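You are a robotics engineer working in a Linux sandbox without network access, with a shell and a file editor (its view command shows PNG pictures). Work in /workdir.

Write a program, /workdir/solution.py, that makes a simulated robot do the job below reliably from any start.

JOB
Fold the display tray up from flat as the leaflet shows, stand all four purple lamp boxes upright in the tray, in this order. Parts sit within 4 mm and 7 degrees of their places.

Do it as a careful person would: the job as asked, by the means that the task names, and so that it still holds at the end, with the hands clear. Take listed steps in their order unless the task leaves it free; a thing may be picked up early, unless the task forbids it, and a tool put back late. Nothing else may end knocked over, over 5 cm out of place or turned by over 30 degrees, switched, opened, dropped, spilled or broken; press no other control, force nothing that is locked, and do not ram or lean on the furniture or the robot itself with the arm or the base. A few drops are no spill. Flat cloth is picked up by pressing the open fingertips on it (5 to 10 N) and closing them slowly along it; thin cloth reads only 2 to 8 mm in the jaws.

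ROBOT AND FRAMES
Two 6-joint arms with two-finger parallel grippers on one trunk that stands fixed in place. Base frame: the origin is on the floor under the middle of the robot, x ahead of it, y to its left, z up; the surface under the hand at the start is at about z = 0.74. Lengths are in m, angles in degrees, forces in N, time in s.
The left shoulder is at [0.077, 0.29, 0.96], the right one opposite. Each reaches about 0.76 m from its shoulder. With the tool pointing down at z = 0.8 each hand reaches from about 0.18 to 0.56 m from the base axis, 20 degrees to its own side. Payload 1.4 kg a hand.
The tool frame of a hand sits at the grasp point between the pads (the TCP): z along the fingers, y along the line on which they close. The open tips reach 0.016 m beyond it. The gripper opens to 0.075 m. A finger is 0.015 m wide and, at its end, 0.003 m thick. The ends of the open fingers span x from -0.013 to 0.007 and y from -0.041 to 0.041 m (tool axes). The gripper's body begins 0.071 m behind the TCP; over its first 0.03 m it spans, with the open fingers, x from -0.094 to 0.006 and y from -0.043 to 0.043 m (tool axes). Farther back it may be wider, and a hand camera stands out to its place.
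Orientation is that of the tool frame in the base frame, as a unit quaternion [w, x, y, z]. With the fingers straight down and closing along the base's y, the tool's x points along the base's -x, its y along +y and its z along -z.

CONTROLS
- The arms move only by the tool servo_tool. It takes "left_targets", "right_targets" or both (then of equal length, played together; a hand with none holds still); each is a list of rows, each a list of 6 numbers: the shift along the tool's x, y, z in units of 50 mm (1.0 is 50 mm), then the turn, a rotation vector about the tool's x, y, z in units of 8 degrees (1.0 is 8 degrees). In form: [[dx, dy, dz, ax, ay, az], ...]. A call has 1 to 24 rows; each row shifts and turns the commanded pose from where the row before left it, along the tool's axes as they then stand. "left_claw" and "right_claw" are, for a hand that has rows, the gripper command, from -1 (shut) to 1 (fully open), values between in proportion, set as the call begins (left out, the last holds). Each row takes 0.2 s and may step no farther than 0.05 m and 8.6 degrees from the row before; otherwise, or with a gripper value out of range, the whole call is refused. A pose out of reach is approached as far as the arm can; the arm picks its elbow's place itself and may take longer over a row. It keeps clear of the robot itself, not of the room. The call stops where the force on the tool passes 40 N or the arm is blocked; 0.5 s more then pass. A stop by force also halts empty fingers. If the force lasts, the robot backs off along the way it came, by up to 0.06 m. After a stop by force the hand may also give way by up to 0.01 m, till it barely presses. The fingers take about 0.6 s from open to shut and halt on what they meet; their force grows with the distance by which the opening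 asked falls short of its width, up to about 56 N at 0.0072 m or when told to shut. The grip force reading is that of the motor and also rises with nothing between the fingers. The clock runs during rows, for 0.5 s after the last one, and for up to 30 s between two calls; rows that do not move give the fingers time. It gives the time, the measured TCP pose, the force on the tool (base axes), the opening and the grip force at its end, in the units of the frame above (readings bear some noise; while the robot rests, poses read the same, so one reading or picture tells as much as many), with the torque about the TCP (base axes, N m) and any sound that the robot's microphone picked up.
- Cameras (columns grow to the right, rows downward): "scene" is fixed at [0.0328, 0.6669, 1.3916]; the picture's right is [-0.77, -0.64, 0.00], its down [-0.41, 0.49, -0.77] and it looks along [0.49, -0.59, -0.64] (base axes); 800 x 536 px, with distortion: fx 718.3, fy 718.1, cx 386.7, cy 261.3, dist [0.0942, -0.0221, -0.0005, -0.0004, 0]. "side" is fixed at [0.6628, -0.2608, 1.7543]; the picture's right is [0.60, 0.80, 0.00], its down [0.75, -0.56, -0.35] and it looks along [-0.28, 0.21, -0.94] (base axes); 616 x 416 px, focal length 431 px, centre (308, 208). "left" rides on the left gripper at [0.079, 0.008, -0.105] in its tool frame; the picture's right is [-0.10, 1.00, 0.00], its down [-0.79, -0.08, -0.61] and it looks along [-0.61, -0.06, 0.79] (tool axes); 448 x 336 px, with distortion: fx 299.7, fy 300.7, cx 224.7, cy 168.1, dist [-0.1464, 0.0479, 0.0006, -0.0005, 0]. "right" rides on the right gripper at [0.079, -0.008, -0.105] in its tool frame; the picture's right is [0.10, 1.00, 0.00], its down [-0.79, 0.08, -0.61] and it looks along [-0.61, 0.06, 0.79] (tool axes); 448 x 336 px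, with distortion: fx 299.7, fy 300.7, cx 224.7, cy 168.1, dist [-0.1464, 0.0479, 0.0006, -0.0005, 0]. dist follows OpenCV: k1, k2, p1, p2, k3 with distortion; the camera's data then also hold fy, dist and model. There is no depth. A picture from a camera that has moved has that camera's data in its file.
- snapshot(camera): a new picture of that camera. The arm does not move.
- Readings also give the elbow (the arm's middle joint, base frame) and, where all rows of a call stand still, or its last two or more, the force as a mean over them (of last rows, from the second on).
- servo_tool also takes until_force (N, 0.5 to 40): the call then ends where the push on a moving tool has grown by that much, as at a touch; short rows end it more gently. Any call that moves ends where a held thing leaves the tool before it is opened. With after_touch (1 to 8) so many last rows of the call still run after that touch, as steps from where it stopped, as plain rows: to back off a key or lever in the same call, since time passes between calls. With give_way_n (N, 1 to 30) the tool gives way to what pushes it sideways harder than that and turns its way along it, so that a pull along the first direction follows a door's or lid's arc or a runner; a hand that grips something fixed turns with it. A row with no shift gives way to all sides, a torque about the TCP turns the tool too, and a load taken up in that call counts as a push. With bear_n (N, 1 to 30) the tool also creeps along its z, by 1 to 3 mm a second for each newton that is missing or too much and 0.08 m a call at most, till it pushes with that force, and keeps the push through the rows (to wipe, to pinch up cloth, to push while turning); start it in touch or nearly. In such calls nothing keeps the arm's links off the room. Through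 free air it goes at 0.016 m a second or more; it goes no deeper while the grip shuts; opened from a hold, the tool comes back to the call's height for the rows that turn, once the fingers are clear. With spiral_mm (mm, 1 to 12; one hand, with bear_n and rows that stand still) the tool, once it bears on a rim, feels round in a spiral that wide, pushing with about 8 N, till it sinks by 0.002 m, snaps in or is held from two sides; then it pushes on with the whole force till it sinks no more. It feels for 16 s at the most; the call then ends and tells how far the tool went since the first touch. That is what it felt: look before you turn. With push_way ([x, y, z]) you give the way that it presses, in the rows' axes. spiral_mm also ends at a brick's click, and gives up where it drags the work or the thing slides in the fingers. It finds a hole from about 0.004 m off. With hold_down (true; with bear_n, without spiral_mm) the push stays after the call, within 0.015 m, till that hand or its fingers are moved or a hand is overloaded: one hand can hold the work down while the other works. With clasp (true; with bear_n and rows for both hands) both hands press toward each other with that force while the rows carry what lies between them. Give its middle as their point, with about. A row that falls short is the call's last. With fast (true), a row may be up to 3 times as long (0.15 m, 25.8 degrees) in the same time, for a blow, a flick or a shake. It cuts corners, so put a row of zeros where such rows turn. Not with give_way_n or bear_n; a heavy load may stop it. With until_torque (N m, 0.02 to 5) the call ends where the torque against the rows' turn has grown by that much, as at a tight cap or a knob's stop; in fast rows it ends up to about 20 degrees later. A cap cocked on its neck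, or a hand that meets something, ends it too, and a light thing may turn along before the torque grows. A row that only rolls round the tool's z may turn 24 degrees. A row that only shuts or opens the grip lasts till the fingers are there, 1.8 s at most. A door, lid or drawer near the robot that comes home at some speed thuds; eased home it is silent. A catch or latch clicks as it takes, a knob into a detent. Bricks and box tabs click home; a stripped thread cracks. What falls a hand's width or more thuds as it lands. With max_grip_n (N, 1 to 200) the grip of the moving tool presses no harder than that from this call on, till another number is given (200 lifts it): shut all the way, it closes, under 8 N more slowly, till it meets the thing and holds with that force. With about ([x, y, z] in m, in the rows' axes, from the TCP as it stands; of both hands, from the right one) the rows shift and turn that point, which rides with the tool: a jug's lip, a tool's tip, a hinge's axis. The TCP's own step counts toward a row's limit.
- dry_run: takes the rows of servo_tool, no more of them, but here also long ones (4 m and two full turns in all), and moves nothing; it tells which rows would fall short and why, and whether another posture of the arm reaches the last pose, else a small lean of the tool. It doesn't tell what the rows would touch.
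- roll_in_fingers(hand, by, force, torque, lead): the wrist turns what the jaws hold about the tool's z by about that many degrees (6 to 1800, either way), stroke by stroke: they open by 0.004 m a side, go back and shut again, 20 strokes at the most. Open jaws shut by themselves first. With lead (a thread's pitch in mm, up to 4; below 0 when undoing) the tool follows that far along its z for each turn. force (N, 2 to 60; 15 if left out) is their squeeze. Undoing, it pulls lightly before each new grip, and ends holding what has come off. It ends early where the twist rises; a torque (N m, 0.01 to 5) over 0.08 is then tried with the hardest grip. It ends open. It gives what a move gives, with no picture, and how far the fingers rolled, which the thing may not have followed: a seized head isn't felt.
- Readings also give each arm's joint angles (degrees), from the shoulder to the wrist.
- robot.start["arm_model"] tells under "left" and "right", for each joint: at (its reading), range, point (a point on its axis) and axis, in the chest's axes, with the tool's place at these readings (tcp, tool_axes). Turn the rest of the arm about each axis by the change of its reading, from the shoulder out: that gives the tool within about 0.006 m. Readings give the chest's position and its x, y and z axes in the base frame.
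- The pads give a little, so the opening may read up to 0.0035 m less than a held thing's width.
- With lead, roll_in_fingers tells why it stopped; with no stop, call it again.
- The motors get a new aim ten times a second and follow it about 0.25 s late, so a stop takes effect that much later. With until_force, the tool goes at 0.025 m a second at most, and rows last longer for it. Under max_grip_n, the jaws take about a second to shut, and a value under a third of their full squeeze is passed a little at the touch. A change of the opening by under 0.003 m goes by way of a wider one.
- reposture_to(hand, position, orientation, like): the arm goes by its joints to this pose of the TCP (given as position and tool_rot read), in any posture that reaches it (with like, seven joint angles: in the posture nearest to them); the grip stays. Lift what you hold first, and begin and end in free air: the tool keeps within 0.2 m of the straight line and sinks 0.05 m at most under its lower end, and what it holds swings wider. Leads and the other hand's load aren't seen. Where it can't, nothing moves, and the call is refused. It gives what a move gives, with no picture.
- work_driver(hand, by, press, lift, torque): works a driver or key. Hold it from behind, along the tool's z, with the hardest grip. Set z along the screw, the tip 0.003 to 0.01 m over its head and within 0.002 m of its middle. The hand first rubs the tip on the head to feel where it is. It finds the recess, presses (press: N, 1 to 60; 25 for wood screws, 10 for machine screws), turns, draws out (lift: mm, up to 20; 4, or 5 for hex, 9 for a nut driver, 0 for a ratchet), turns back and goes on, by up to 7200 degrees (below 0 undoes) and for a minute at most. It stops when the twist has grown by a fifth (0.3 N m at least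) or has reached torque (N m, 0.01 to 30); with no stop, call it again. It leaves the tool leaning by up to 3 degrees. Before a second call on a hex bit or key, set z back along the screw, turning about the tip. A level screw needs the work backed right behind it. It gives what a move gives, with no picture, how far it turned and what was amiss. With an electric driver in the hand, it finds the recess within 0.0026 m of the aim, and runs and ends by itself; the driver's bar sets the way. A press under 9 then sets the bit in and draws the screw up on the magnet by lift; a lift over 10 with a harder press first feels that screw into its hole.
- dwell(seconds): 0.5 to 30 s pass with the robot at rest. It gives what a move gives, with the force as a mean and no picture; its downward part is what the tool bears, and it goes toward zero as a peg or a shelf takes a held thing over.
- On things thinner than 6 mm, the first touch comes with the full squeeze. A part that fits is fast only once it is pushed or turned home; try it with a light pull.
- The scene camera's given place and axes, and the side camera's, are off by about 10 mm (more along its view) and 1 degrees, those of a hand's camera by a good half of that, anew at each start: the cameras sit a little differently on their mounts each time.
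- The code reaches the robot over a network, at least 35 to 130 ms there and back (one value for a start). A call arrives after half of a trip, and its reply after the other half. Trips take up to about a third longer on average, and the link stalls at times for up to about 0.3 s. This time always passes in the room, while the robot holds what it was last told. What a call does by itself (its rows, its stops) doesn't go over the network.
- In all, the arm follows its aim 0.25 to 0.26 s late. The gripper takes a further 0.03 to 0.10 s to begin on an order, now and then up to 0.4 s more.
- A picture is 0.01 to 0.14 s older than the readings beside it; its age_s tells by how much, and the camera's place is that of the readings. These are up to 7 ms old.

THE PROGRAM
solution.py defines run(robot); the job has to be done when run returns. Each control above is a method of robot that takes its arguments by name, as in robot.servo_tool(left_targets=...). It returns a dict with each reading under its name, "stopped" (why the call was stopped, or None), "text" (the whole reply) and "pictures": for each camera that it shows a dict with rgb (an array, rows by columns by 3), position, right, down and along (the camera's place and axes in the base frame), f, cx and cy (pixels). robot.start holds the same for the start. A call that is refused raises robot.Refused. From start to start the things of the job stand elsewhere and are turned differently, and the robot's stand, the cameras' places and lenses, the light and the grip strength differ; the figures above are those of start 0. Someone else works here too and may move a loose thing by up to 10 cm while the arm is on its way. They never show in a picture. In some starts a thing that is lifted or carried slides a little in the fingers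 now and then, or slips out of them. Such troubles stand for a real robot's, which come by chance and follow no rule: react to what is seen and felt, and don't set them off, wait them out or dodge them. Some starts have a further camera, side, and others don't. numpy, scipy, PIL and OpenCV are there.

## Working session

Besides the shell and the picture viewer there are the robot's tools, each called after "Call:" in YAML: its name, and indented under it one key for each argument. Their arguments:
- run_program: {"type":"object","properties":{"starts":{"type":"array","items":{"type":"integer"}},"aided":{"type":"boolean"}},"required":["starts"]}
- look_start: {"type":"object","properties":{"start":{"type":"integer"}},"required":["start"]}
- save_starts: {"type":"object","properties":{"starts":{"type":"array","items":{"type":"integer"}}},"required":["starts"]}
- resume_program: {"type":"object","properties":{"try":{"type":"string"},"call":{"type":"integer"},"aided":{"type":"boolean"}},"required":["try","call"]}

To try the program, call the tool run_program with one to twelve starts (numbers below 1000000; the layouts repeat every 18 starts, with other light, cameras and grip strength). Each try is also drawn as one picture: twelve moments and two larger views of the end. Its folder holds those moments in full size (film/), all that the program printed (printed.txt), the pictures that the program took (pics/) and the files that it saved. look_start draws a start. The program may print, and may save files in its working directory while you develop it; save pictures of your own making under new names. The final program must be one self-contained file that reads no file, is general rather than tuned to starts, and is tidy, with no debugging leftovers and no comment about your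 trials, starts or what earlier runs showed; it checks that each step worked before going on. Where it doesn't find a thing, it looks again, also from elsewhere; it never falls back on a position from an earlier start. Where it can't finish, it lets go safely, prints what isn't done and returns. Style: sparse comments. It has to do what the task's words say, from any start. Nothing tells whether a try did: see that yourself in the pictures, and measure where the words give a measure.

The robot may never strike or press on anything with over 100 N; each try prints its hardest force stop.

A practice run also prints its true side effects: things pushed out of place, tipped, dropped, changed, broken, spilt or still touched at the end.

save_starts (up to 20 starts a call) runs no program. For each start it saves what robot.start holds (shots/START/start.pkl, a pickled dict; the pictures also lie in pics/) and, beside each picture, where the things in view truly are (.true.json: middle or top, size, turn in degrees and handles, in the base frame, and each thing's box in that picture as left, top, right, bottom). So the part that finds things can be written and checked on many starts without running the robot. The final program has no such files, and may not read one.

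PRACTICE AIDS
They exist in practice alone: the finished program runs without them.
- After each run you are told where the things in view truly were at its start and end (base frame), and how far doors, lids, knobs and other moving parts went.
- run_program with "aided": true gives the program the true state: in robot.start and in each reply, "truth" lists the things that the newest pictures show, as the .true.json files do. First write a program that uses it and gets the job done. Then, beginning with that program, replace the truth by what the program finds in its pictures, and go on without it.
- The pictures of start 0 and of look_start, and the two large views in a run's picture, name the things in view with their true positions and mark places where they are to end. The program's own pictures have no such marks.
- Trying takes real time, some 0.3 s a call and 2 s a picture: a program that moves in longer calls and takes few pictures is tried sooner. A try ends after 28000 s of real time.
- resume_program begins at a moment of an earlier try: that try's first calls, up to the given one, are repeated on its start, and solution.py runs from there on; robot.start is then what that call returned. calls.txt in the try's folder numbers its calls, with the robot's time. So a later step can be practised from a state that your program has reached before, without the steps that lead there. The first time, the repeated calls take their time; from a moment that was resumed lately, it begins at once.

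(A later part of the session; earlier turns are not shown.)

```bash
cd /workdir/src; cat s4_fold.py
```

```text
# ---------------------------------------------------------------- folding

def blank_sides(start, goal):
    """For each end of the blank, the side from which it must be pushed."""
    ahead, spin = local(goal[:2], np.r_[start[:2], (start[2] + goal[2]) / 2])[0], np.radians(goal[2] - start[2])
    return {side: BACK if ahead < side * spin * 0.075 else FRONT for side in (1, -1)}


def push_blank(rig, start, goal):
    """Slides the blank with a fingertip in a notch at each end, between flap and ear."""
    sides, sideways, rots = blank_sides(start, goal), local(goal[:2], start)[1], {}

    def notch(hand, place, gap=0.0):
        finger = np.abs(turn(z=place[2]).T @ rots.get(hand, down()))[:2, :2] @ [0.0075, 0.003]
        x, y = np.array([0.047, EAR_END + 0.006 * (sideways * hand.side > 0)]) + finger + gap
        return placed(np.array([x * sides[hand.side], y * hand.side, 0]), place)

    def stage(place, force, gap=0.0, lift=0.0, sliding=0.0):
        poses = {}
        for hand in rig.hands:
            way = notch(hand, goal) - notch(hand, start)
            push = force * (sliding * way / max(length(way), 0.02) - UP)
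            poses[hand] = hand.at(notch(hand, place, gap) + lift * UP + lag[hand], rots[hand], push)
        return poses

    def play(*stages, **args):
        rig.play({hand: [poses[hand] for poses in stages] for hand in rig.hands}, **args)

    lag = {hand: np.zeros(3) for hand in rig.hands}
    for hand in rig.hands:
        ends = [notch(hand, place) + 0.03 * UP for place in (start, goal)]
        rots[hand] = max((down(bearing(hand.side, sum(ends) / 2), lean) for lean in range(0, 55, 5)),
                         key=lambda R: min(4, *(slack(hand.side, (end - R @ TIP, R)) for end in ends)))
    rig.travel(stage(start, 0, 0.008, 0.02), width=0, max_grip_n=200)
    play(stage(start, 0, 0.008), stage(start, 4, 0.008), step=0.008)
    trace_drag(rig, {hand: notch(hand, start, 0.008) for hand in rig.hands}, [angles(R @ down().T) for R in rots.values()], sides)  #D
    play(*[stage(place, 4, sliding=0.7) for place in np.linspace(start, goal, 6)], step=0.012, wait=1)
    trace_drag(rig, {hand: notch(hand, goal) for hand in rig.hands})  #D
    for hand in rig.hands:
        p, R = hand.pose
        lag[hand] = np.clip(notch(hand, goal) - p - R @ TIP, -0.02, 0.02) * [1, 1, 0]
    play(stage(goal, 4, sliding=0.7), wait=1)
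    trace_drag(rig, {hand: notch(hand, goal) for hand in rig.hands})  #D
    lag = {hand: np.zeros(3) for hand in rig.hands}
    play(stage(goal, 2, 0.004), stage(goal, 0, 0.008, 0.015), stage(goal, 0, 0.008, 0.09), step=0.02)


class LongWall:
    """Raises the front or the back wall with the left hand."""
    ALONG = 0.09

    def __init__(self, hand, k):
        self.hand, self.k, self.level, self.work, self.missed = hand, k, -2.0, None, False
        self.crease, self.slant = np.array([k * CREASE, self.ALONG, CARD / 2]), 25 if k == FRONT else 10

    def rot(self, lean):
        return turn(y=-self.k * lean) @ down(-90, self.slant)

    def lean(self):
        return -self.k * angles(self.work.rot() @ self.rot(0).T)[1]

    def inner_tip(self, width):
        return TIP + [0.004, -self.k * (width / 2 + 0.001), 0]

    def raise_from(self, place, angle):
        flat, self.missed = angle < 11 or (self.missed and angle < 25), False
        self.work, self.slant = Work(self.hand, place), 5 if flat else 25 if self.k == FRONT else 10
        if flat:
            self.break_crease()
        elif angle < 55:
            self.scoop()
        else:
            self.overfold(angle)
        self.hand.go(self.work.at(self.work.point() + 0.06 * UP, self.work.rot()))

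    def break_crease(self):
        """One fingertip pins the floor while the other catches the wall's edge, and the hand rocks it up."""
        hand, work, lean = self.hand, self.work, self.level
        middle = np.array([self.k * 0.069, self.ALONG, 0.002])

        def press(*forces, **args):
            hand.go(*[work.at(middle, self.rot(lean), -f * UP) for f in forces], **args)

        def rock(force, *leans, **args):
            hand.go(*[work.at(root, self.rot(lean + a), -force * UP, tip) for a in leans], **args)

        hand.travel(work.at(middle + 0.02 * UP, self.rot(lean)), 0.09, width=OPEN, max_grip_n=200)
        press(3, step=0.008)
        middle[:2] = work.point()[:2]
        press(8, 13, 18, 23)
        trace_work(work, "land", "lean %.1f" % self.lean())  #D
        # Pressed down, the soft wrist gives way toward the lean at which both tips bear.
        for _ in range(2):
            lean = self.lean() + 0.4
            press(23)
        press(23, wait=3, width=0, max_grip_n=10)
        trace_work(work, "sq", "cmd %.1f lean %.1f" % (lean, self.lean()))  #D
        tip = self.inner_tip(hand.width)
        root = np.r_[work.point(tip)[:2], 0.002]
        for grip, leans in ((10, [3]), (15, [3, 7]), (21, [7, 13, 19]), (21, [26, 32])):
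            if hand.width > 0.044:
                rock(26, *leans, width=0, max_grip_n=grip)
                trace_work(work, "rock", grip, leans)  #D
        if hand.width > 0.044:
            hand.rig.dwell(3)
            trace_work(work, "rocked")  #D
            rock(12, 24, 16)
        self.level = self.level - 1 if self.level > -3.5 else -1.0
        hand.go(work.at(root + 0.004 * UP, self.rot(self.lean()), spot=tip), width=OPEN, wait=1, max_grip_n=200)

    def scoop(self):
        """The inner fingertip holds the floor down while the outer one closes under the wall."""
        hand, work, R = self.hand, self.work, self.rot(-2)
        tip, foot = self.inner_tip(0.072), self.crease + [-self.k * 0.011, 0, 0.001]
        hand.travel(work.at(foot + 0.012 * UP, R, spot=tip), 0.09, width=0.072, max_grip_n=200)
        hand.go(work.at(foot + 0.004 * UP, R, spot=tip), *[work.at(foot, R, -f * UP, tip) for f in (3, 6)])
        trace_work(work, "land")  #D
        hand.go(width=0, wait=3)
        trace_work(work, "close")  #D
        self.missed = hand.width < 0.001
        if not self.missed:
            start, crease, flat = self.lean(), self.crease.copy(), hand.width < 0.004
            if flat:
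                crease[0] = work.point()[0]
            spot = TIP + work.rot().T @ (crease - work.point())
            top = 43 if flat else start + 38
            self.swing(crease, spot, start, top, start if flat else top - 18, 3 * flat)
        hand.go(width=0.072, wait=2)

    def overfold(self, angle):
        """Card springs back, so the wall is held well past upright for a while."""
        hand, work, start = self.hand, self.work, 0.5
        out = max(0.012, 0.053 * np.cos(np.radians(angle)))
        grip = np.array([self.k * (CREASE + out / 2), self.ALONG, 0.022])
        hand.travel(work.at(grip, self.rot(start)), 0.09, width=out + 0.03, max_grip_n=200)
        hand.go(work.at([self.k * 0.048, *grip[1:]], self.rot(start)), width=0, wait=2)
        trace_work(work, "close")  #D
        if hand.width > 0.001:
            spot = TIP + work.rot().T @ ((self.crease - work.point()) * [0, 1, 1])
            self.swing(self.crease, spot, start, start + 50, start, 20)
        hand.go(width=0.04, wait=2)

    def swing(self, crease, spot, start, top, end, seconds):
        hand, work = self.hand, self.work
        most = 10 if seconds > 10 else 6
        hand.go(*[work.at(crease, self.rot(a), -min(most, 3 + 2 * i) * UP, spot)
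                  for i, a in enumerate(np.linspace(start, top, 8))], wait=1)
        if seconds:
            hand.rig.dwell(seconds)
        trace_work(work, "held", "lean %.1f" % self.lean())  #D
        hand.go(*[work.at(crease, self.rot(a), -3 * UP, spot) for a in np.linspace(top, end, 2 + int((top - end) / 8))[1:]])


class Holder:
    """A hand that grips a long wall, keeps it upright and holds the tray down by it."""
    R = down(-90, 20)

    def __init__(self, work, k):
        self.hand, self.k, self.work, self.pressed = work.hand, k, work, False
        self.grip = np.array([k * CREASE, 0.035, 0.018])

    def take(self, press):
        hand, work = self.hand, self.work
        hand.travel(work.at(self.grip + [self.k * 0.008, 0, 0], self.R), 0.1, width=0.06, max_grip_n=200)
        hand.go(work.at(self.grip, self.R), width=0, wait=2)
        self.grip[2] = work.point()[2]
        if not self.holds():
            return False
        if press:
            hand.go(*self.pressing())
        self.pressed = press
        trace_work(work, "hold")  #D
        return True

    def shift(self, goal):
        start = np.r_[self.work.origin[:2], angles(self.work.axes @ self.work.mirror)[2]]
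        way = [Work(self.hand, place).at(self.grip + 0.002 * UP, self.R) for place in np.linspace(start, goal, 5)]
        self.hand.go(*way, step=0.012, wait=1)
        self.work = Work(self.hand, goal)

    def holds(self):
        return 0.001 < self.hand.width < 0.005

    def pressing(self):
        return [self.work.at(self.grip, self.R, -f * UP) for f in (0, 7, 14, 20)]

    def about(self, pivot, swing, force):
        return self.work.at(pivot, swing @ self.R, force * UP, TIP + self.R.T @ (pivot - self.grip))

    def tip_up(self):
        """Lifts the tray's other end."""
        self.hand.go(*self.pressing()[::-1], self.about(np.array([self.grip[0], END, 0]), turn(x=-8), 2), step=0.01)
        trace_work(self.work, "tilt")  #D

    def release(self, lean=14):
        """Leans the wall in before letting go, so that it springs back to upright."""
        hand, work = self.hand, self.work
        if self.holds():
            crease = np.r_[self.grip[:2], CARD / 2]
            hand.go(*self.pressing()[:0:-1] * self.pressed, self.about(crease, turn(y=-self.k * lean), -5),
                    work.at(self.grip, self.R, -2 * UP))
        hand.go(width=0.045, wait=1)
        hand.go(work.at(self.grip + [0, 0.03, 0.1], self.R))
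        trace_work(work, "released")  #D


def sweep_ear(work, k):
    """The shut fingers push an ear round its crease, past square."""
    hand, R, spot = work.hand, down(-90, 35), TIP - [0.011, 0, 0]

    def at(angle, force=0.0, z=0.027, gap=0.0):
        c, s = np.cos(np.radians(angle)), np.sin(np.radians(angle))
        push, touch = np.array([-k * c, -s, 0]), np.array([k * (0.047 - 0.027 * s), EAR_HINGE + 0.027 * c, z])
        return work.at(touch - (abs(c) * 0.009 + s * 0.003 + 0.002 + gap) * push, R, force * push, spot)

    hand.travel(at(0, gap=0.018), 0.09, width=0, max_grip_n=200)
    hand.go(*[at(a, 1.5 + a / 60) for a in (0, 20, 40, 60, 80, 100, 120, 138)], step=0.012)
    hand.rig.dwell(15)
    trace_work(work, "ear held")  #D
    hand.go(*[at(a) for a in (110, 85, 65)], at(65, z=0.085, gap=0.01), step=0.02)


def roll_end(work, holder):
    """Lifts an end flap, rolls it over the ears and pinches it till its tab clicks."""
    hand, rig, x = work.hand, work.hand.rig, -0.005

    def tilted(lean):
        return turn(x=-lean) @ down()

    def under(angle, lean, force):
        a, e = np.radians([angle, 110 - lean])
        point = [x, END + 0.002 + 0.114 * np.cos(a) - 0.028 * np.cos(e), 0.0015 + 0.114 * np.sin(a) - 0.028 * np.sin(e)]
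        return work.at(point, tilted(lean), force * np.array([0, -np.sin(a + 0.6), np.cos(a + 0.6)]))

    def push(y, z, inward, downward):
        return work.at([x, y, z], down(), [0, -inward, -downward], TIP - [0, 0.025, 0])

    hand.travel(work.at([x, 0.26, 0.09], tilted(25)), width=0, max_grip_n=200)
    hand.go(work.at([x, 0.26, 0.014], tilted(45)))
    holder.tip_up()
    hand.go(work.at([x, 0.222, 0.014], tilted(45)), step=0.02)
    rig.play({hand: [under(24, 45, 1), under(28, 45, 1), under(32, 44, 1.5), under(36, 42, 1.5)],
              holder.hand: holder.pressing()}, step=0.015)
    trace_work(work, "lift")  #D
    hand.go(under(48, 34, 2), under(60, 24, 2), under(72, 12, 2), step=0.015)
    trace_work(work, "raise")  #D
    hand.go(push(0.14, 0.088, 2, 0), width=0.05, step=0.015)
    for point in ((0.115, 0.088, 3, 0), (0.097, 0.078, 3, 2), (0.086, 0.062, 2, 3), (0.085, 0.045, 0, 4)):
        hand.go(push(*point), step=0.01)
        trace_work(work, "roll")  #D
    clicks = rig.clicks
    for y, z, width in ((0.113, 0.028, 0.034), (0.12, 0.02, 0.022)):
        hand.go(astride(work, y, z, 4), width=width, step=0.01)
        trace_work(work, "tuck")  #D
    for width in (0.013, 0.006):
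        hand.go(astride(work, 0.12, 0.026, 2), width=width, wait=3)
    trace_work(work, "clamp")  #D
    draw_home(work, clicks)
    hand.go(width=0.04, wait=2)
    hand.go(astride(work, 0.12, 0.1, 0))
    trace_work(work, "off")  #D
    return rig.clicks > clicks


def astride(work, y, z, force):
    return work.at([-0.005, y, z], down(), -force * UP)


def draw_home(work, clicks):
    """Gripping lightly, the fingers slide down the outer wall and draw the inner one into its slot."""
    hand, rig = work.hand, work.hand.rig
    for width in (0.0075, 0.0068, 0.0082, 0.0061) * 3:
        if rig.clicks > clicks:
            return
        hand.go(astride(work, 0.12, 0.032, 0), width=0.013, wait=2)
        hand.go(width=width, wait=3)
        for force in (20, 27, 33):
            if rig.clicks == clicks and work.point()[2] > 0.014:
                hand.go(astride(work, 0.12, 0.026, force), wait=1)
                trace_work(work, "drag", width, force, rig.last[hand.name + "_gripper_force"])  #D
        hand.go(astride(work, 0.12, 0.018, 2))


def seat_top(work):
    hand, R, spot = work.hand, down(-90), TIP - [0.003, 0, 0]
    hand.travel(work.at([0, 0.122, 0.066], R, spot=spot), 0.09, width=0, max_grip_n=200)
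    hand.go(*[work.at([0, 0.122, 0.055], R, -f * UP, spot) for f in (0, 4, 8, 14, 20, 26)], step=0.008, wait=3)
    trace_work(work, "seat")  #D
    hand.go(work.at([0, 0.122, 0.09], R, spot=spot), step=0.02)
```

```bash
cd /workdir/src; cat s5_job.py; cat build.py; cat dbg.py; cat lg.sh; cat sub.py
```

```text
# ---------------------------------------------------------------- the job

SURVEY = ((0.22, 0.19, 0.26, 0, 0), (0.22, 0.43, 0.26, 0, 0), (0.42, 0.45, 0.29, 0, 15),
          (0.43, 0.2, 0.29, 0, 15), (0.33, 0.28, 0.26, -90, 0))
WIDER_SURVEY = ((0.24, 0.22, 0.26, -90, -15), (0.24, 0.36, 0.26, 90, 0), (0.44, 0.38, 0.24, 70, 0),
                (0.5, 0.3, 0.24, 0, 10), (0.48, 0.22, 0.22, -90, 0))
LEANS = (-25, -12, 0, 12, 25, 35, 45, 55)
LOOKOUTS = (((0, 0.16, 0.125), -90), ((-0.03, 0.2, 0.2), -60), ((0.03, 0.24, 0.24), -90))


class Job:
    def __init__(self, robot):
        self.rig = Rig(robot)
        self.tray = Tray(self.rig.hands)
        self.bench = Bench(self.tray)
        self.front_place = self.work_place = None
        self.failures = Counter()

    def steps(self):
        return (("finding the blank and the boxes", self.find_things),
                ("clearing room to work", self.clear_room),
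                ("raising the front wall", lambda: self.raise_wall(FRONT, self.front_place)),
                ("raising the back wall", lambda: self.raise_wall(BACK, self.work_place)),
                ("turning in the ears", self.turn_ears),
                ("locking the end walls", self.lock_ends),
                ("squaring the walls", self.square_walls),
                ("standing the boxes in the tray", self.fill))

    # -- looking

    def survey(self, stations):
        views = []
        for x, y, z, yaw, lean in stations:
            self.rig.travel({hand: (above((x, y * hand.side), z), down(yaw * hand.side, lean))
                             for hand in self.rig.hands}, 0.18, width=OPEN, wait=2, max_grip_n=200)
            views += [hand.view() for hand in self.rig.hands]
        return views

    def find_things(self):
        views = []
        for stations in (SURVEY, WIDER_SURVEY):
            views += self.survey(stations)
            for hand in self.rig.hands:
                hand.mount = find_mount([view for view in views if view.hand is hand])
            for view in views:
                view.settle()
            ranked = sorted(((*self.tray.discover(view), view) for view in views), key=lambda entry: -entry[0])
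            trace("discover", [(int(s), p) for s, p, _ in ranked[:4]])  #D
            self.tray.state[Tray.PLACE] = ranked[0][1]
            self.tray.touched(0.05)
            sightings = 0
            for score, place, view in ranked:
                if score > 100 and length((place - self.tray.place)[:2]) < 0.1:
                    view.settle()
                    sightings += self.tray.observe(view, span=0.09)
            for view in views:
                view.settle()
                self.bench.note(view)
            self.bench.boxes = locate_boxes(views, 4)
            if sightings and len(self.bench.boxes) == 4 and all(hand.mount for hand in self.rig.hands):
                break
        else:
            raise Unfinished("they don't all show in the pictures")
        edge = self.bench.front_edge()
        self.work_place = np.array([max(0.37, edge + 0.1), 0, 0])
        self.front_place = np.array([max(0.385, edge + 0.16), 0, 20])
        trace("edge", edge, self.front_place, self.work_place)  #D

    def glimpse(self, hand, point, yaw, lean, unsure=()):
        work = Work(hand, self.tray.place)
        poses = [work.at(point, down(*angles)) for angles in product((yaw, -45, 0), (lean, 20, 35))]
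        hand.travel(max(poses, key=lambda pose: min(slack(hand.side, pose), 2)), width=OPEN, wait=2, max_grip_n=200)
        view = hand.view()
        self.bench.note(view)
        return self.tray.observe(view, unsure)

    def look(self, hand, *unsure, holding=False):
        """A fresh look at the tray from above the hand's own end, or failing that from elsewhere."""
        if not holding:
            hand.other.rest()
        for point, yaw in LOOKOUTS:
            if self.glimpse(hand, point, yaw, 10 * holding, unsure):
                return Work(hand, self.tray.place)
        raise Unfinished("the tray doesn't show in the pictures")

    # -- moving the blank

    def bring_to(self, goal, tolerance):
        for _ in range(6):
            if length((self.tray.place - goal) * [1, 0.5, 0.004]) < tolerance:
                return
            if self.tray.angle("wall", FRONT) > 55:
                holder = self.hold(self.rig.left, FRONT, press=False)
                holder.shift(goal)
                self.let_go(holder)
            else:
                push_blank(self.rig, self.tray.place, goal)
            self.tray.state[Tray.PLACE] = goal
            self.tray.touched(0.03)
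            self.look(self.rig.left)
        raise Unfinished("the tray won't slide to where the hands can work on it")

    # -- moving boxes

    def elbow_room(self, xy):
        """How far a box standing here is from where the blank and the hands will pass; below zero it is in the way."""
        beside_front = np.r_[placed(np.array([0, 0.14, 0]), self.front_place)[:2], self.front_place[2]]
        gaps = [outside(xy, self.work_place, (0.175, 0.33)), outside(xy, self.work_place, (0.165, 0.485)),
                outside(xy, beside_front, (0.175, 0.19))]
        for place in np.linspace(self.tray.place, self.front_place, 6):
            gaps.append(outside(xy, place, (WALL_EDGE, FLAP_EDGE)) - 0.055)
            for side, k in blank_sides(self.tray.place, self.front_place).items():
                tip = placed(np.array([0.06 * k, 0.18 * side, 0]), place)[:2]
                gaps.append(length(xy - tip) - 0.14)
        return np.min(gaps, axis=0)

    def spots(self, box, cost):
        """Goals for a box on free table, the cheapest first."""
        spots = GRID[::3, ::3].reshape(-1, 2)
        costs = (cost(spots) + 100 * np.maximum(0, 0.055 - cell(self.bench.room(), spots))
                 + 100 * np.maximum(0, 0.1 - self.bench.distance(spots, box))
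                 + 6 * np.maximum(0, length(np.abs(spots) - (0.06, 0.3)) - 0.5))
        return lambda hand: [(costs[i], spots[i], bearing(hand.side, spots[i]), LEANS) for i in np.argsort(costs)[:40]]

    def plan_carry(self, box, goals):
        """The hand, grip and goal that cost least. goals(hand) lists (cost, place, yaw of the hand, leans)."""
        plans = []
        for hand in self.rig.hands:
            ahead, ends = bearing(hand.side, box), goals(hand)
            for quarter, lean in product(range(-2, 3), LEANS):
                yaw = ahead + (box[2] - ahead + 45) % 90 - 45 + 90 * quarter
                spare = grip_slack(hand.side, box, yaw, lean)
                if spare < 0:
                    continue
                own = (0.003 * abs(lean - 12) + 0.03 * max(0, 8 - spare) + 0.2 * self.failures[hand, lean]
                       + 30 * self.bench.crowding(box, box, yaw, lean))
                for cost, xy, end_yaw, leans in ends:
                    if lean in leans and grip_slack(hand.side, xy, end_yaw, lean) > 2:
                        total = own + cost + 0.0005 * abs(end_yaw - yaw) + 30 * self.bench.crowding(box, xy, end_yaw, lean)
                        plans.append((total, Carrier(box, hand, yaw, lean), xy, end_yaw))
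                        break
        for _, carrier, xy, end_yaw in sorted(plans, key=lambda plan: plan[0]):
            way = [grip_pose(at, yaw, carrier.lean, back=back)
                   for at, yaw in ((box, carrier.yaw), (xy, end_yaw)) for back in (0.06, 0)]
            if min(box[0], xy[0]) > 0.3 or carrier.hand.clears_trunk(*way):
                return carrier, xy, end_yaw
        raise Unfinished("a box stands out of reach")

    def sight(self, box, hand, pose):
        hand.other.rest()
        hand.travel(pose, 0.125, width=OPEN, wait=2, max_grip_n=200)
        view = hand.view()
        self.bench.note(view)
        score, place = find_face(view, box, 0.04)
        trace_box(self, "face %.2f" % score, place)  #D
        if score > 0.45:
            box[:] = place
        return score > 0.45

    def inspect(self, box):
        """Looks at a box from close by; if it doesn't stand there, the table is surveyed anew."""
        hand = self.rig.left if box[1] > 0 else self.rig.right
        poses = [grip_pose(box, bearing(hand.side, box), lean, back=0.11) for lean in (0, 12, 25, 35, 45)]
        if self.sight(box, hand, max(poses, key=lambda pose: min(3, slack(hand.side, pose), (pose[0][0] - 0.2) * 100))):
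            return True
        self.find_boxes()
        return False

    def pick(self, box, goals):
        """Brings a hand squarely over a box and takes it. None if that failed."""
        for _ in range(3):
            plan = carrier, *_ = self.plan_carry(box, goals)
            trace("plan", carrier.hand.name, "yaw %.0f lean %.0f" % (carrier.yaw, carrier.lean), plan[1:])  #D
            before = box.copy()
            if not self.sight(box, carrier.hand, grip_pose(box, carrier.yaw, carrier.lean, back=0.06)):
                break
            twist = (box[2] - carrier.yaw + 45) % 90 - 45
            if abs(twist) < 8 and length((box - before)[:2]) < 0.012:
                carrier.yaw += twist
                if carrier.take():
                    return plan
                break
        self.failures[carrier.hand, carrier.lean] += 1
        return None

    def find_boxes(self):
        """A box that is found near its old place keeps that, which is known more closely."""
        views, wanted = [], 4 - len(self.bench.filled)
        for stations in (SURVEY, WIDER_SURVEY):
            views += self.survey(stations)
            found = locate_boxes(views, wanted, self.bench.stowed())
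            if len(found) == wanted:
                self.bench.boxes = [next((old for old in self.bench.boxes if length((old - new)[:2]) < 0.03), new)
                                    for new in found]
                return
        raise Unfinished("a box doesn't show in the pictures")

    def put_on_table(self, carrier, xy, yaw):
        box = carrier.box
        if carrier.holds():
            carrier.carry(self.bench.lane(box, xy), yaw)
        carrier.set_down(box[:2].copy())
        score, place = find_face(carrier.hand.view(), box, 0.03)
        trace_box(self, "parked %.2f" % score, place)  #D
        box[:] = place
        if score < 0.45:
            self.find_boxes()

    def park(self, box):
        if self.inspect(box) and self.elbow_room(box[:2]) < 0:
            plan = self.pick(box, self.spots(box, lambda xy: length(xy - box[:2])
                                             + 30 * np.maximum(0, 0.012 - self.elbow_room(xy))))
            if plan:
                self.put_on_table(*plan)

    def clear_room(self):
        for _ in range(16):
            in_the_way = [box for box in self.bench.boxes if self.elbow_room(box[:2]) < 0]
            if not in_the_way:
                self.look(self.rig.right)
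                self.look(self.rig.left)
                if all(self.elbow_room(box[:2]) > -0.01 for box in self.bench.boxes):
                    return
            else:
                self.park(max(in_the_way, key=lambda box: box[0] + abs(box[1])))
        raise Unfinished("boxes are still in the way")

    # -- folding

    def raise_wall(self, k, place):
        hand = self.rig.left
        wall = LongWall(hand, k)
        for _ in range(16):
            angle = self.tray.angle("wall", k)
            if angle > 55:
                place = np.r_[min(place[0], self.work_place[0] + 0.015), place[1:]]
            self.bring_to(place, 0.014 if angle < 11 else 0.03)
            wall.raise_from(self.tray.place, angle)
            self.tray.touched()
            if k == BACK:
                self.tray.expect(("wall", FRONT), self.tray.angle("wall", FRONT))
            self.tray.expect(("wall", k), 15 if angle < 11 else 70)
            self.look(hand, ("wall", k))
            if self.tray.angle("wall", k) > 78:
                return
        raise Unfinished("it won't stay up")

    def hold(self, hand, k, press=True):
        for _ in range(3):
            holder = Holder(self.look(hand), k)
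            held = holder.take(press)
            self.tray.touched(0.006)
            self.tray.expect(("wall", k), 90)
            if held:
                return holder
            holder.release()
        raise Unfinished("the wall can't be gripped")

    def let_go(self, holder):
        holder.release()
        self.tray.touched(0.006)
        self.tray.expect(("wall", holder.k), 84)

    def turn_ears(self):
        for hand, k in product(self.rig.hands, (BACK, FRONT)):
            holder = self.hold(hand.other, k)
            sweep_ear(self.look(hand, holding=True), k)
            self.tray.expect(("ear", k, hand.side), 85, 10)
            self.tray.touched(0.003)
            self.look(hand, holding=True)
            hand.rest()
            self.let_go(holder)

    def lock_ends(self):
        for hand in self.rig.hands[::-1]:
            holder = self.hold(hand.other, FRONT)
            clicked = roll_end(self.look(hand, holding=True), holder)
            for name in ("outer", "top", "inner"):
                self.tray.expect((name, hand.side), 90, 3)
            self.tray.touched(0.003)
            if not clicked:
                hand.view()  #D
                raise Unfinished("a tab didn't click")
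            hand.rest()
            self.let_go(holder)

    def square_walls(self):
        """A wall that is gripped and leant in stays upright by its ears; then the end walls are pressed home."""
        for k in (BACK, FRONT, BACK, FRONT, BACK):
            self.let_go(self.hold(self.rig.left, k))
            for wall in (FRONT, BACK):
                self.tray.expect(("wall", wall), 90, 3)
            self.look(self.rig.left)
            if abs(self.tray.angle("wall", FRONT) + self.tray.angle("wall", BACK) - 182) < 6:
                break
        else:
            raise Unfinished("a long wall won't stay upright")
        for hand in self.rig.hands:
            seat_top(self.look(hand))
            self.tray.touched(0.003)

    # -- filling

    def fill(self):
        for _ in range(24):
            self.stow(min(self.bench.boxes, key=lambda box: length(box[:2] - self.tray.place[:2])))
            if len(self.bench.filled) == 4:
                return
        raise Unfinished(f"only {len(self.bench.filled)} of the four are in")

    def stow(self, box):
        """Takes a box to the tray or, if it can only be gripped at too much of a slant for that, nearer to it."""
        bench, tray = self.bench, self.tray
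        self.look(self.rig.left if box[1] > 0 else self.rig.right)
        if not self.inspect(box):
            return
        nearer = self.spots(box, lambda xy: 1 + length(np.abs(xy) - (0.4, 0.3)) + 0.2 * length(xy - box[:2])
                            + 100 * np.maximum(0, 0.09 - outside(xy, tray.place, (CREASE, END))))
        plan = self.pick(box, lambda hand: [(0, bench.in_tray(bench.slot(hand.side)[0])[:2],
                                             tray.place[2] - 90 * hand.side, (0, 12, 25)), *nearer(hand)])
        if not plan:
            return
        carrier, xy, yaw = plan
        home = box[:2].copy(), carrier.yaw
        if outside(xy, tray.place, (CREASE, END)) > 0:
            return self.put_on_table(*plan)
        lane = bench.lane(box, xy)
        if not (carrier.carry(lane, yaw) and self.let_down(carrier, lane[-1, 2])):
            return self.put_on_table(carrier, *home)
        tray.touched(0.004)
        score, place = find_face(carrier.hand.view(), box, 0.012, TALL + CARD, turns=(-4, 0, 4))
        trace_box(self, "stowed %.2f" % score, place, local(place[:2], tray.place), local(box[:2], tray.place))  #D
        bench.boxes = [other for other in bench.boxes if other is not box]
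        bench.filled.append(local(box[:2], tray.place)[1])

    def let_down(self, carrier, lift):
        """Lowers a box into its slot by stages, so that it can't come down hard on a rim or a neighbour."""
        bench, side = self.bench, carrier.hand.side
        self.glimpse(carrier.hand.other, (0, 0.31, 0.17), -90, 12)
        entry, goal = (bench.in_tray(along)[:2] for along in bench.slot(side))
        if length(entry - carrier.box[:2]) > 0.015 or not carrier.steady():
            return False
        stages = [lift, *(z for z in (TALL + 0.01, TALL - 0.012, RIM + 0.008, RIM - 0.016, 0.012) if z < lift)]
        if not (all(carrier.reach(entry, z) for z in stages) and carrier.reach(goal, 0.008)):
            if carrier.holds():
                carrier.reach(entry, lift)
            return False
        carrier.reach(goal, CARD - 0.004)
        carrier.leave()
        return True

    def withdraw(self):
        for hand in self.rig.hands:
            hand.go(width=OPEN, wait=3, max_grip_n=200)
        for hand in self.rig.hands:
            hand.rest()


def run(robot):
    job = Job(robot)
    steps = job.steps()
    steps = trace_start(job, steps)  #D
    for i, (task, step) in enumerate(steps):
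        try:
            trace_step(job, task)  #D
            step()
        except (Unfinished, robot.Refused) as why:
            print(f"Stopped while {task}: {why}. Not done: {', '.join(name for name, _ in steps[i:])}.")
            break
    trace_step(job, "end")  #D
    job.withdraw()
import sys, base64, zlib, re
# build.py final | build.py dev [first last [checkpoint [hook]]]
src = ''.join(open('/workdir/src/%s.py' % n).read() for n in ('s1_arm', 's2_see', 's3_room', 's4_fold', 's5_job'))
a = sys.argv[1:] + [None] * 5
if a[0] == 'final':
    src = ''.join(l for l in src.splitlines(True) if not l.rstrip().endswith('#D'))
else:
    ck = base64.b64encode(zlib.compress(open(a[3], 'rb').read())).decode() if a[3] and a[3] != '-' else ''
    src += open('/workdir/src/dbg.py').read() + 'FIRST, LAST, RESUME = %s, %s, %r\n' % (a[1] or 0, a[2] or 99, ck) + (open(a[4]).read() if a[4] else '')
compile(src, 'solution.py', 'exec'); open('/workdir/solution.py', 'w').write(src); print(len(src.splitlines()), 'lines')

# ================================================================ development only
import pickle, base64, zlib, sys
np.set_printoptions(precision=3, suppress=True, linewidth=220)
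DEV = dict(calls=0, t=0, truth={}, boxes=[], shots=[], job=None)
def trace(*a): print('%d/%.0f' % (DEV['calls'], DEV['t']), *a, file=open('log.txt', 'a'))
def note_truth(r):
    boxes = [x for x in r.get('truth') or [] if x['name'].startswith('purple')]
    DEV['boxes'] = boxes
    for x in r.get('truth') or []:
        if x['name'].startswith('display'): DEV['truth'][x['name'][13:]] = x
def short(name): return ''.join(w[0] for w in name.split())
def truth_line():
    T = DEV['truth']
    if '' not in T: return ''
    t = T['']
    return '| ' + ' '.join('%s=%.0f' % (short(k), x['now']) for k, x in sorted(T.items()) if k and abs(x['now']) > 1.5) + ' T%s' % [*t['centre'][:2], round((t['yaw'] + 180) % 180 - 90), t['tilt']]
PLAIN = ('stopped', 'text', 'position', 'tool_rot', 'wrist_force', 'mean force', '_moment', 'grip_width', 'gripper_force', 'joint angles', 'elbow', 'allow a turn', 'chest', 'truth', 'pictures', 'stops so far')
def trace_reply(rig):
    r = rig.last; DEV['calls'] += 1; DEV['t'] = r['t']; note_truth(r)
    for k in r:
        if k != 't' and not any(w in k for w in PLAIN): trace('  EXTRA', k, str(r[k])[:200])
    if r['stopped']: trace('  STOP', r['stopped'][:150])
def trace_reach(hand, point, R, spot):
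    s = slack(hand.side, (point - R @ spot, R)); f = sys._getframe(2)
    names = []
    while f and len(names) < 3: names.append(f.f_code.co_name); f = f.f_back
    if s < -1.5 and 'look' not in names: trace('  REACH %.0f' % s, hand.name, names, solve(hand.side, (point - R @ spot, R))[0].round())
def label(name):
    side = {1: 'l', -1: 'r'}; k = {1: 'b', -1: 'f'}
    return k[name[1]] + 'w' if name[0] == 'wall' else side[name[2]] + k[name[1]] + 'e' if name[0] == 'ear' else side[name[1]] + {'outer': 'ow', 'top': 'wt', 'inner': 'iw'}[name[0]]
def trace_fit(tray, view, state, surprise, hits, share, moved):
    est = ' '.join('%s=%.0f' % (label(n), a) for n, a in zip(tray.shape.names[1:], state[21:]) if abs(a) > 1.5)
    trace('fit', view.hand.name[0], 'sur %.0f hits %d sh %.2f%s' % (surprise, hits, share, ' MOVED' * (moved > .01)), est, '[%.3f %.3f %.1f]' % tuple(state[18:21]), truth_line())
def trace_work(work, tag, *more):
    h = work.hand
    trace(tag, h.name[0], (work.point() * 1000).round(1), 'F', (-work.load()[0]).round().astype(int), 'w %.1f' % (h.width * 1000), *more, truth_line())
def trace_drag(rig, goals, *more):
    trace('drag', [((h.pose[0] + h.pose[1] @ TIP - g) * 1000).round() for h, g in goals.items()], *more, truth_line())
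def trace_dry(text):
    DEV['calls'] += 1; trace('dry', text[:300].replace('\n', ' '))
def trace_box(job, tag, place, *more):
    near = sorted(DEV['boxes'], key=lambda b: length(np.array(b['centre'][:2]) - place[:2]))[:1]
    trace(tag, place, *more, *['err %s yaw %.0f z %.3f tilt %s' % (((place[:2] - b['centre'][:2]) * 1000).round(1), (place[2] - b['yaw'] + 45) % 90 - 45, b['centre'][2], b['tilt']) for b in near])
def job_state(job):
    return dict(tray=(job.tray.state, job.tray.doubt), mounts=[h.mount for h in job.rig.hands], bench={k: v for k, v in job.bench.__dict__.items() if k != 'tray'}, truth=DEV['truth'], calls=DEV['calls'],
                rest={k: v for k, v in job.__dict__.items() if k not in ('rig', 'tray', 'bench')})
def trace_step(job, task):
    trace('=====', task, truth_line(), *[h.errors.round(1) for h in job.rig.hands])
    pickle.dump(job_state(job), open('ck_%s.pkl' % '_'.join(task.split()[:3]), 'wb')); pickle.dump(DEV['shots'], open('shots.pkl', 'wb'))
def traced_view(self):
    r = self.rig.robot.snapshot(camera=self.name); DEV['calls'] += 1; note_truth(r); job = DEV['job']; pic = r['pictures'][self.name]
    DEV['shots'].append(dict(call=DEV['calls'], hand=self.name, reading=self.reading, width=self.width, pic={k: v for k, v in pic.items() if k != 'rgb'}, state=job.tray.state.copy(), doubt=job.tray.doubt.copy(),
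                             mount=self.mount, truth=dict(DEV['truth']), boxes=DEV['boxes'], by=[sys._getframe(i).f_code.co_name for i in (1, 2)]))
    return View(pic, self)
Hand.view = traced_view
def trace_start(job, steps):
    DEV['job'] = job; note_truth(job.rig.last)
    if RESUME:
        s = pickle.loads(zlib.decompress(base64.b64decode(RESUME)))
        job.tray.state, job.tray.doubt = s['tray']; job.bench.__dict__.update(s['bench']); job.__dict__.update(s['rest']); DEV['truth'] = {**s['truth'], **DEV['truth']}; DEV['calls'] = s['calls']
        for h, m in zip(job.rig.hands, s['mounts']): h.mount, h.errors = m, job.tray.state[job.tray.slots[h]]
    return HOOK(job, steps[FIRST:LAST])
def HOOK(job, steps): return steps
#!/bin/bash
# lg.sh run [from-pattern] [exclude-regex]
sed -n "/${2:-=====}/,\$p" /workdir/runs/$1/log.txt | grep -v -E "${3:-^NOTHING}" | sed -E 's/ [lr](be|fe|ow|iw|wt)=(88|89|90|91)//g; s/T\[/[/' | cut -c1-${W:-190}
def sub(f,a,b,n=1):
    s=open(f).read(); assert s.count(a)>=1,(f,a); open(f,'w').write(s.replace(a,b) if n==0 else s.replace(a,b,n))
def cut(f,a,b,new):
    s=open(f).read(); i=s.index(a); j=s.index(b,i) if b else len(s); open(f,'w').write(s[:i]+new+s[j:])
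```

```bash
cd /workdir/src; cat s2_see.py
```

```text
# ---------------------------------------------------------------- pictures

FINGER_END = np.array([0.007, 0.0, 0.016])


class View:
    """An undistorted picture of a hand camera, with what its colours stand for."""

    def __init__(self, picture, hand):
        rgb, pad = np.asarray(picture["rgb"]), 20
        h, w = rgb.shape[:2]
        self.focal = np.array([picture["f"], picture.get("fy", picture["f"])], np.float32)
        self.centre = np.array([picture["cx"] + pad, picture["cy"] + pad], np.float32)
        before, after = (np.vstack([np.c_[np.diag(self.focal), self.centre - d], UP]) for d in (pad, 0))
        u, v = cv2.initUndistortRectifyMap(before, np.array(picture.get("dist", [0] * 5), float), None, after,
                                           (w + 2 * pad, h + 2 * pad), cv2.CV_32FC1)
        valid = (u > 0.5) & (u < w - 1.5) & (v > 0.5) & (v < h - 1.5)
        rgb = cv2.remap(rgb, u, v, cv2.INTER_LINEAR, borderMode=cv2.BORDER_REPLICATE).astype(np.float32)
        r, g, b = cv2.split(cv2.GaussianBlur(rgb, (0, 0), 0.7))
        self.valid, self.red, self.light, self.tint = valid.astype(np.float32), r, g, g - r
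        self.green = (g - r) / (g + r + 12)
        self.table = self.valid * (self.green > 0.18) * (g > 70)
        self.purple = self.valid * (b > 1.15 * (g + 8)) * (r > 0.85 * g)
        self.card = self.valid * (self.green < 0.12) * (g > 75) * (1 - self.purple) - self.table
        self.yellow = self.valid * (b < 0.55 * r) * (r > 0.6 * g) * (r > 40)
        p, R = hand.reading
        self.hand, self.q = hand, solve(hand.side, (p, R))[0]
        axes = Rotation.from_matrix(np.array([picture["right"], picture["down"], picture["along"]]).T).as_matrix()
        self.given_mount = R.T @ (picture["position"] - p), R.T @ axes
        self.settle()

    def camera(self, errors):
        p, R = forward(self.hand.side, self.q + errors[:6])
        place, axes = self.hand.mount or self.given_mount
        tilt = turn(*errors[6:])
        return p + R @ (FINGER_END + tilt @ (place - FINGER_END)), R @ tilt @ axes

    def settle(self):
        self.p, self.R = self.camera(self.hand.errors)

    def pixel(self, seen):
        return seen[..., :2] / np.maximum(seen[..., 2:], 0.02) * self.focal + self.centre

    def project(self, points, camera=None):
        p, R = camera or (self.p, self.R)
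        return self.pixel((points - p) @ R)

    def at(self, image, points):
        return sample(image, self.project(points))

    def meet(self, pixel, height):
        """Where the pixel's ray is this high above the table."""
        ray = self.R @ [*(pixel - self.centre) / self.focal, 1]
        return self.p + ray * (TABLE + height - self.p[2]) / ray[2]

    def search(self, image, points, weights, place, span, step, turns):
        """The place near the given one at which a thing's weighted points score best in the image."""
        nx, ny = np.round(np.broadcast_to(span, 2) / step).astype(int)
        shifts = step * np.array(list(product(range(-nx, nx + 1), range(-ny, ny + 1), [0])), float)
        moved, best = (shifts @ self.R).astype(np.float32), (-np.inf, place)
        for d in turns:
            seen = ((placed(points, place + UP * d) - self.p) @ self.R).astype(np.float32)
            scores = sample(image, self.pixel(seen + moved[:, None])) @ weights
            if scores.max() > best[0]:
                best = scores.max(), place + shifts[scores.argmax()] + UP * d
        return best

    def edges(self, at, normal, reach):
        """Where, along each normal, card gives way to green."""
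        steps = np.arange(-reach - 4, reach + 4.5, 0.5)
        line, side = at[:, None] + steps[:, None] * normal[:, None], normal[:, None, ::-1] * (1, -1)
        tint, red, green, valid = (sum(sample(image, line + d * side) for d in (-1.5, 0, 1.5)) / 3
                                   for image in (self.tint, self.red, self.green, self.valid))
        rise = tint[:, 10:-6] - tint[:, 6:-10]
        good = ((green[:, 14:-2] > 0.14) & (green[:, 2:-14] < 0.55 * green[:, 14:-2])
                & (np.maximum(red[:, :-16], red[:, 4:-12]) > red[:, 14:-2] + 30)
                & (valid[:, :-16] + valid[:, 16:] > 1.99))
        a, b, c = rise[:, :-2], rise[:, 1:-1], rise[:, 2:]
        score = b * (good[:, 1:-1] & (b >= a) & (b > c) & (b > 12)) * (1 - 0.6 * np.abs(steps[9:-9]) / reach)
        best = np.arange(len(at)), score.argmax(1)
        return score[best] > 0, steps[9:-9][best[1]] + (0.25 * (a - c) / np.minimum(a - 2 * b + c, -1e-6))[best]


def sample(image, uv):
    flat = np.atleast_2d(uv[..., 0]).astype(np.float32), np.atleast_2d(uv[..., 1]).astype(np.float32)
    return cv2.remap(image, *flat, cv2.INTER_LINEAR).reshape(uv.shape[:-1])


def find_mount(views):
    """Where the camera truly sits on the hand, from the open fingertips: they are dark in all pictures."""
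    light = np.max([np.minimum(v.light / np.percentile(v.light, 60), 1) for v in views], axis=0)
    view, (place, axes) = views[0], views[0].given_mount
    tips, found = FINGER_END + np.outer([-1, 1], [0, OPEN / 2 + 0.0015, 0]), []
    for u, v in np.round(view.project(tips, (place, axes))).astype(int):
        patch = cv2.resize(light[v - 50:v + 70, u - 50:u + 50], None, fx=4, fy=4)
        dark = patch < (np.percentile(patch, 4) + np.median(patch[:40])) / 2
        count, labels, stats, _ = cv2.connectedComponentsWithStats(dark.astype(np.uint8))
        if count < 2 or stats[1:, 4].max() < 500:
            return None
        rows, cols = np.nonzero(labels == 1 + stats[1:, 4].argmax())
        top = np.sort(rows)[30]
        found.append([u - 50 + (cols[rows < top + 16].mean() - 1.5) / 4, v - 50 + (top - 1.5) / 4])

    def mount(x):
        return place + x[:3] / 1000, axes @ turn(z=x[3])

    x = least_squares(lambda x: np.r_[(view.project(tips, mount(x)) - found).ravel(), x[3] * 0.8], np.zeros(4)).x
    trace("mount", view.hand.name, x)  #D
    return mount(x) if length(x[:3]) < 40 else None


# ---------------------------------------------------------------- the tray

CARD, CREASE, WALL_EDGE = 0.003, 0.0466, 0.0994
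EAR_HINGE, END, EAR_END, FLAP_EDGE = 0.1224, 0.1257, 0.1647, 0.237
FRONT, BACK = -1, 1


def panels():
    """Each panel: its parent, a point and the axis of its crease, and its outline on the flat blank."""
    def band(x0, y0, x1, y1):
        return np.array([(x0, y0), (x1, y1), (-x1, y1), (-x0, y0)])

    wall = np.array([(CREASE, -EAR_HINGE), (WALL_EDGE, -EAR_HINGE), (WALL_EDGE, EAR_HINGE), (CREASE, EAR_HINGE)])
    ear = np.array([(0.0495, EAR_HINGE), (0.0969, EAR_HINGE), (0.0969, 0.1389),
                    (0.0816, EAR_END), (0.0535, EAR_END), (0.0495, 0.1595)])
    table = {("floor",): (None, (0, 0), (0, 0), band(CREASE, -END, CREASE, END))}
    for k in (FRONT, BACK):
        table["wall", k] = ("floor",), (k * CREASE, 0), (0, -k), wall * (k, 1)
        for j in (1, -1):
            table["ear", k, j] = ("wall", k), (0, j * EAR_HINGE), (j, 0), ear * (k, j)
    for j in (1, -1):
        table["outer", j] = ("floor",), (0, j * END), (j, 0), band(0.0479, END, 0.0479, 0.1795) * (1, j)
        table["top", j] = ("outer", j), (0, j * 0.1788), (j, 0), band(0.0436, 0.1788, 0.0436, 0.1857) * (1, j)
        table["inner", j] = ("top", j), (0, j * 0.1857), (j, 0), band(0.0436, 0.1857, 0.0407, FLAP_EDGE) * (1, j)
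    return table


class Shape:
    """The tray as thin prisms on hinges, with points along all their edges."""

    def __init__(self):
        self.panels = panels()
        self.names = list(self.panels)
        self.planes, edges = [], []
        for n, (*_, ring) in enumerate(self.panels.values()):
            planes = [(0, 0, -1, 0), (0, 0, 1, CARD)]
            for a, b in zip(ring, np.roll(ring, -1, axis=0)):
                along, count = (b - a) / length(b - a), int(length(b - a) / 0.005)
                out = along[::-1] * (1, -1)
                out *= np.sign(out @ (a - ring.mean(axis=0)))
                planes.append((*out, 0, out @ a))
                edges += [(n, *(a + (b - a) * (i + 0.5) / count), z, *along, 0)
                          for i in range(count) for z in (0, CARD)]
            self.planes.append(np.array(planes))
        edges = np.array(edges)
        self.owner, self.spots, self.ways = edges[:, 0].astype(int), edges[:, 1:4], edges[:, 4:]

    def frames(self, folds):
        frames = {None: (np.eye(3), np.zeros(3))}
        for (name, (parent, point, axis, _)), angle in zip(self.panels.items(), [0, *folds]):
            (R, t), hinge, c = frames[parent], turn(*np.multiply(axis, angle)), np.array([*point, CARD / 2])
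            frames[name] = R @ hinge, t + R @ (c - hinge @ c)
        return (np.array([frames[name][i] for name in self.names]) for i in (0, 1))

    def points(self, folds, which=slice(None)):
        """The edge points, and the way that their edges run."""
        R, t = (part[self.owner[which]] for part in self.frames(folds))
        return np.einsum("nij,nj->ni", R, self.spots[which]) + t, np.einsum("nij,nj->ni", R, self.ways[which])

    def cast(self, folds, eye, through):
        """Which panel's bare card each ray meets first; -1 for the table and the long walls' green print."""
        nearest, met = np.full(len(through), np.inf), np.full(len(through), -1)
        for n, (R, t, planes) in enumerate(zip(*self.frames(folds), self.planes)):
            closing = (through - eye) @ R @ planes[:, :3].T + 1e-12
            far = (planes[:, 3] - planes[:, :3] @ R.T @ (eye - t)) / closing
            entry = np.where(closing < 0, far, -np.inf)
            first = entry.max(axis=1)
            hit = (first < np.where(closing > 0, far, np.inf).min(axis=1)) & (first < nearest) & (first > 0)
            printed = (entry.argmax(axis=1) == 0) & (self.names[n][0] == "wall")
            nearest[hit], met[hit] = first[hit], np.where(printed, -1, n)[hit]
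        return met

    def outline(self, folds, eye):
        """The edge points that show against green from the eye, and their outward normals."""
        points, ways = self.points(folds)
        normals = np.cross(ways, points - eye)
        normals /= length(normals)[:, None]
        a, b = (self.cast(folds, eye, points + d * normals) for d in (0.0004, -0.0004))
        which = np.nonzero((a == self.owner) & (b < 0) | (b == self.owner) & (a < 0))[0]
        normals = normals[which] * np.where(a[which] < 0, 1, -1)[:, None]
        clear = self.cast(folds, eye, points[which] + 0.004 * normals) < 0
        return which[clear], points[which[clear]], normals[clear]


class Tray:
    """What is known of the tray's place and creases. The arms' errors are estimated along with them."""
    PLACE, FOLDS = slice(18, 21), slice(21, None)

    def __init__(self, hands):
        self.shape = Shape()
        self.state = np.zeros(33)
        self.doubt = np.diag(np.array([0.9, 0.8, 0.9, 2.5, 2.5, 2.5, 0.5, 0.6, 0.5] * 2 + [0.1, 0.1, 20] + [0.3] * 12) ** 2)
        self.slots = {hand: np.arange(9) + 9 * i for i, hand in enumerate(hands)}

    @property
    def place(self):
        return self.state[self.PLACE].copy()

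    def index(self, name):
        return 20 + self.shape.names.index(name)

    def angle(self, *name):
        return self.state[self.index(name)]

    def expect(self, name, angle, spread=5):
        i = self.index(name)
        self.doubt[i] = self.doubt[:, i] = 0
        self.state[i], self.doubt[i, i] = angle, spread ** 2

    def touched(self, spread=0.01):
        self.doubt[self.PLACE, self.PLACE] += np.diag(np.square([spread, spread, spread * 300]))

    def eye(self, view, place):
        return (view.p - above(place, 0)) @ turn(z=place[2])

    def match(self, view, state, span, step, turns, eye=None):
        """The place near that of the state at which the outline has card inside it and green outside."""
        place = state[self.PLACE]
        _, points, normals = self.shape.outline(state[self.FOLDS], self.eye(view, place) if eye is None else eye)
        every = 3 if step > 0.006 else 1
        points, normals = points[::every], normals[::every] * 0.8 * step
        weights = np.repeat([every, -every], len(points)).astype(np.float32)
        return view.search(view.card, np.vstack([points - normals, points + normals]), weights, place, span, step, turns)

    def discover(self, view):
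        state = self.state.copy()
        state[self.PLACE] = 0.46, 0, 0
        return self.match(view, state, (0.2, 0.32), 0.012, np.arange(-90, 90, 6), eye=5 * UP)

    def observe(self, view, unsure=(), span=0.13):
        """Takes in a picture; False if the tray doesn't show in it. The unsure creases may have any angle."""
        guess = self.state.copy()
        guess[self.PLACE] = self.match(view, guess, span, 0.009, np.arange(-6, 7) * 4)[1]
        for name in unsure:
            trials = []
            for guess[self.index(name)] in range(0, 101, 5):
                trials.append((*self.match(view, guess, 0.01, 0.005, (-2, 0, 2)), guess[self.index(name)]))
            _, guess[self.PLACE], guess[self.index(name)] = max(trials, key=lambda trial: trial[0])
            self.expect(name, guess[self.index(name)])
        guess[self.PLACE] = self.match(view, guess, 0.009, 0.003, np.arange(-3, 4))[1]
        own = self.slots[view.hand]
        self.doubt[own[:6], own[:6]] += np.square([0.05, 0.08, 0.08, 0.2, 0.2, 0.2])
        for moved in (0.001, 0.05):
            self.touched(moved)
            state, doubt, surprise, hits, share = self.fit(view, guess)
            if surprise < 20:
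                break
        trace_fit(self, view, state, surprise, hits, share, moved)  #D
        if hits < 40 or share < 0.55 or surprise > 60:
            return False
        self.state, self.doubt = state, doubt
        for hand, slots in self.slots.items():
            hand.errors = state[slots]
        view.settle()
        return True

    def fit(self, view, state):
        """An iterated Kalman step that lays the outline on the edges in the picture."""
        own, root = self.slots[view.hand], np.linalg.cholesky(self.doubt)
        nudges = np.diag(np.r_[[0.01] * 18, 1e-5, 1e-5, [0.01] * 13])
        for reach in (10, 6, 4, 3):
            camera, place = view.camera(state[own]), state[self.PLACE]
            which, points, normals = self.shape.outline(state[self.FOLDS], self.eye(view, place))
            at = view.project(placed(points, place), camera)
            way = view.project(placed(points + 1e-4 * self.shape.points(state[self.FOLDS], which)[1], place), camera) - at
            normal = way[:, ::-1] * (1, -1) / length(way)[:, None]
            normal *= np.sign((normal * (view.project(placed(points + 1e-3 * normals, place), camera) - at)).sum(1))[:, None]
            found, shift = view.edges(at, normal, reach)
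            if found.sum() < 20:
                return state, self.doubt, 0, 0, 0
            shown = (np.abs(sample(view.card, at + 4 * normal)) > 0.9) & (np.abs(sample(view.card, at - 4 * normal)) > 0.9)
            which, normal = which[found], normal[found]
            goal = (at[found] * normal).sum(1) + shift[found] - 0.4

            def miss(x):
                edge = placed(self.shape.points(x[self.FOLDS], which)[0], x[self.PLACE])
                return (view.project(edge, view.camera(x[own])) * normal).sum(1) - goal

            left, slopes = miss(state), np.zeros((len(which), len(state)))
            for i in (*own, *range(18, len(state))):
                slopes[:, i] = (miss(state + nudges[i]) - left) / nudges[i, i]
            prior, slopes, residual = left + slopes @ (self.state - state), slopes @ root, left
            for _ in range(6):
                weights = 0.4 / (1 + (5 * residual / reach) ** 2) / max(1, reach / 4) ** 2
                inverse = np.linalg.inv(slopes.T * weights @ slopes + np.eye(len(state)))
                change = -inverse @ (slopes.T * weights @ prior)
                residual = prior + slopes @ change
            state = self.state + root @ change
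        hits = np.abs(residual) < 1.5
        view.debug = at, shown, found, residual  #D
        return state, root @ inverse @ root.T, change @ change, hits.sum(), hits[shown[found]].sum() / max(1, shown.sum())
```

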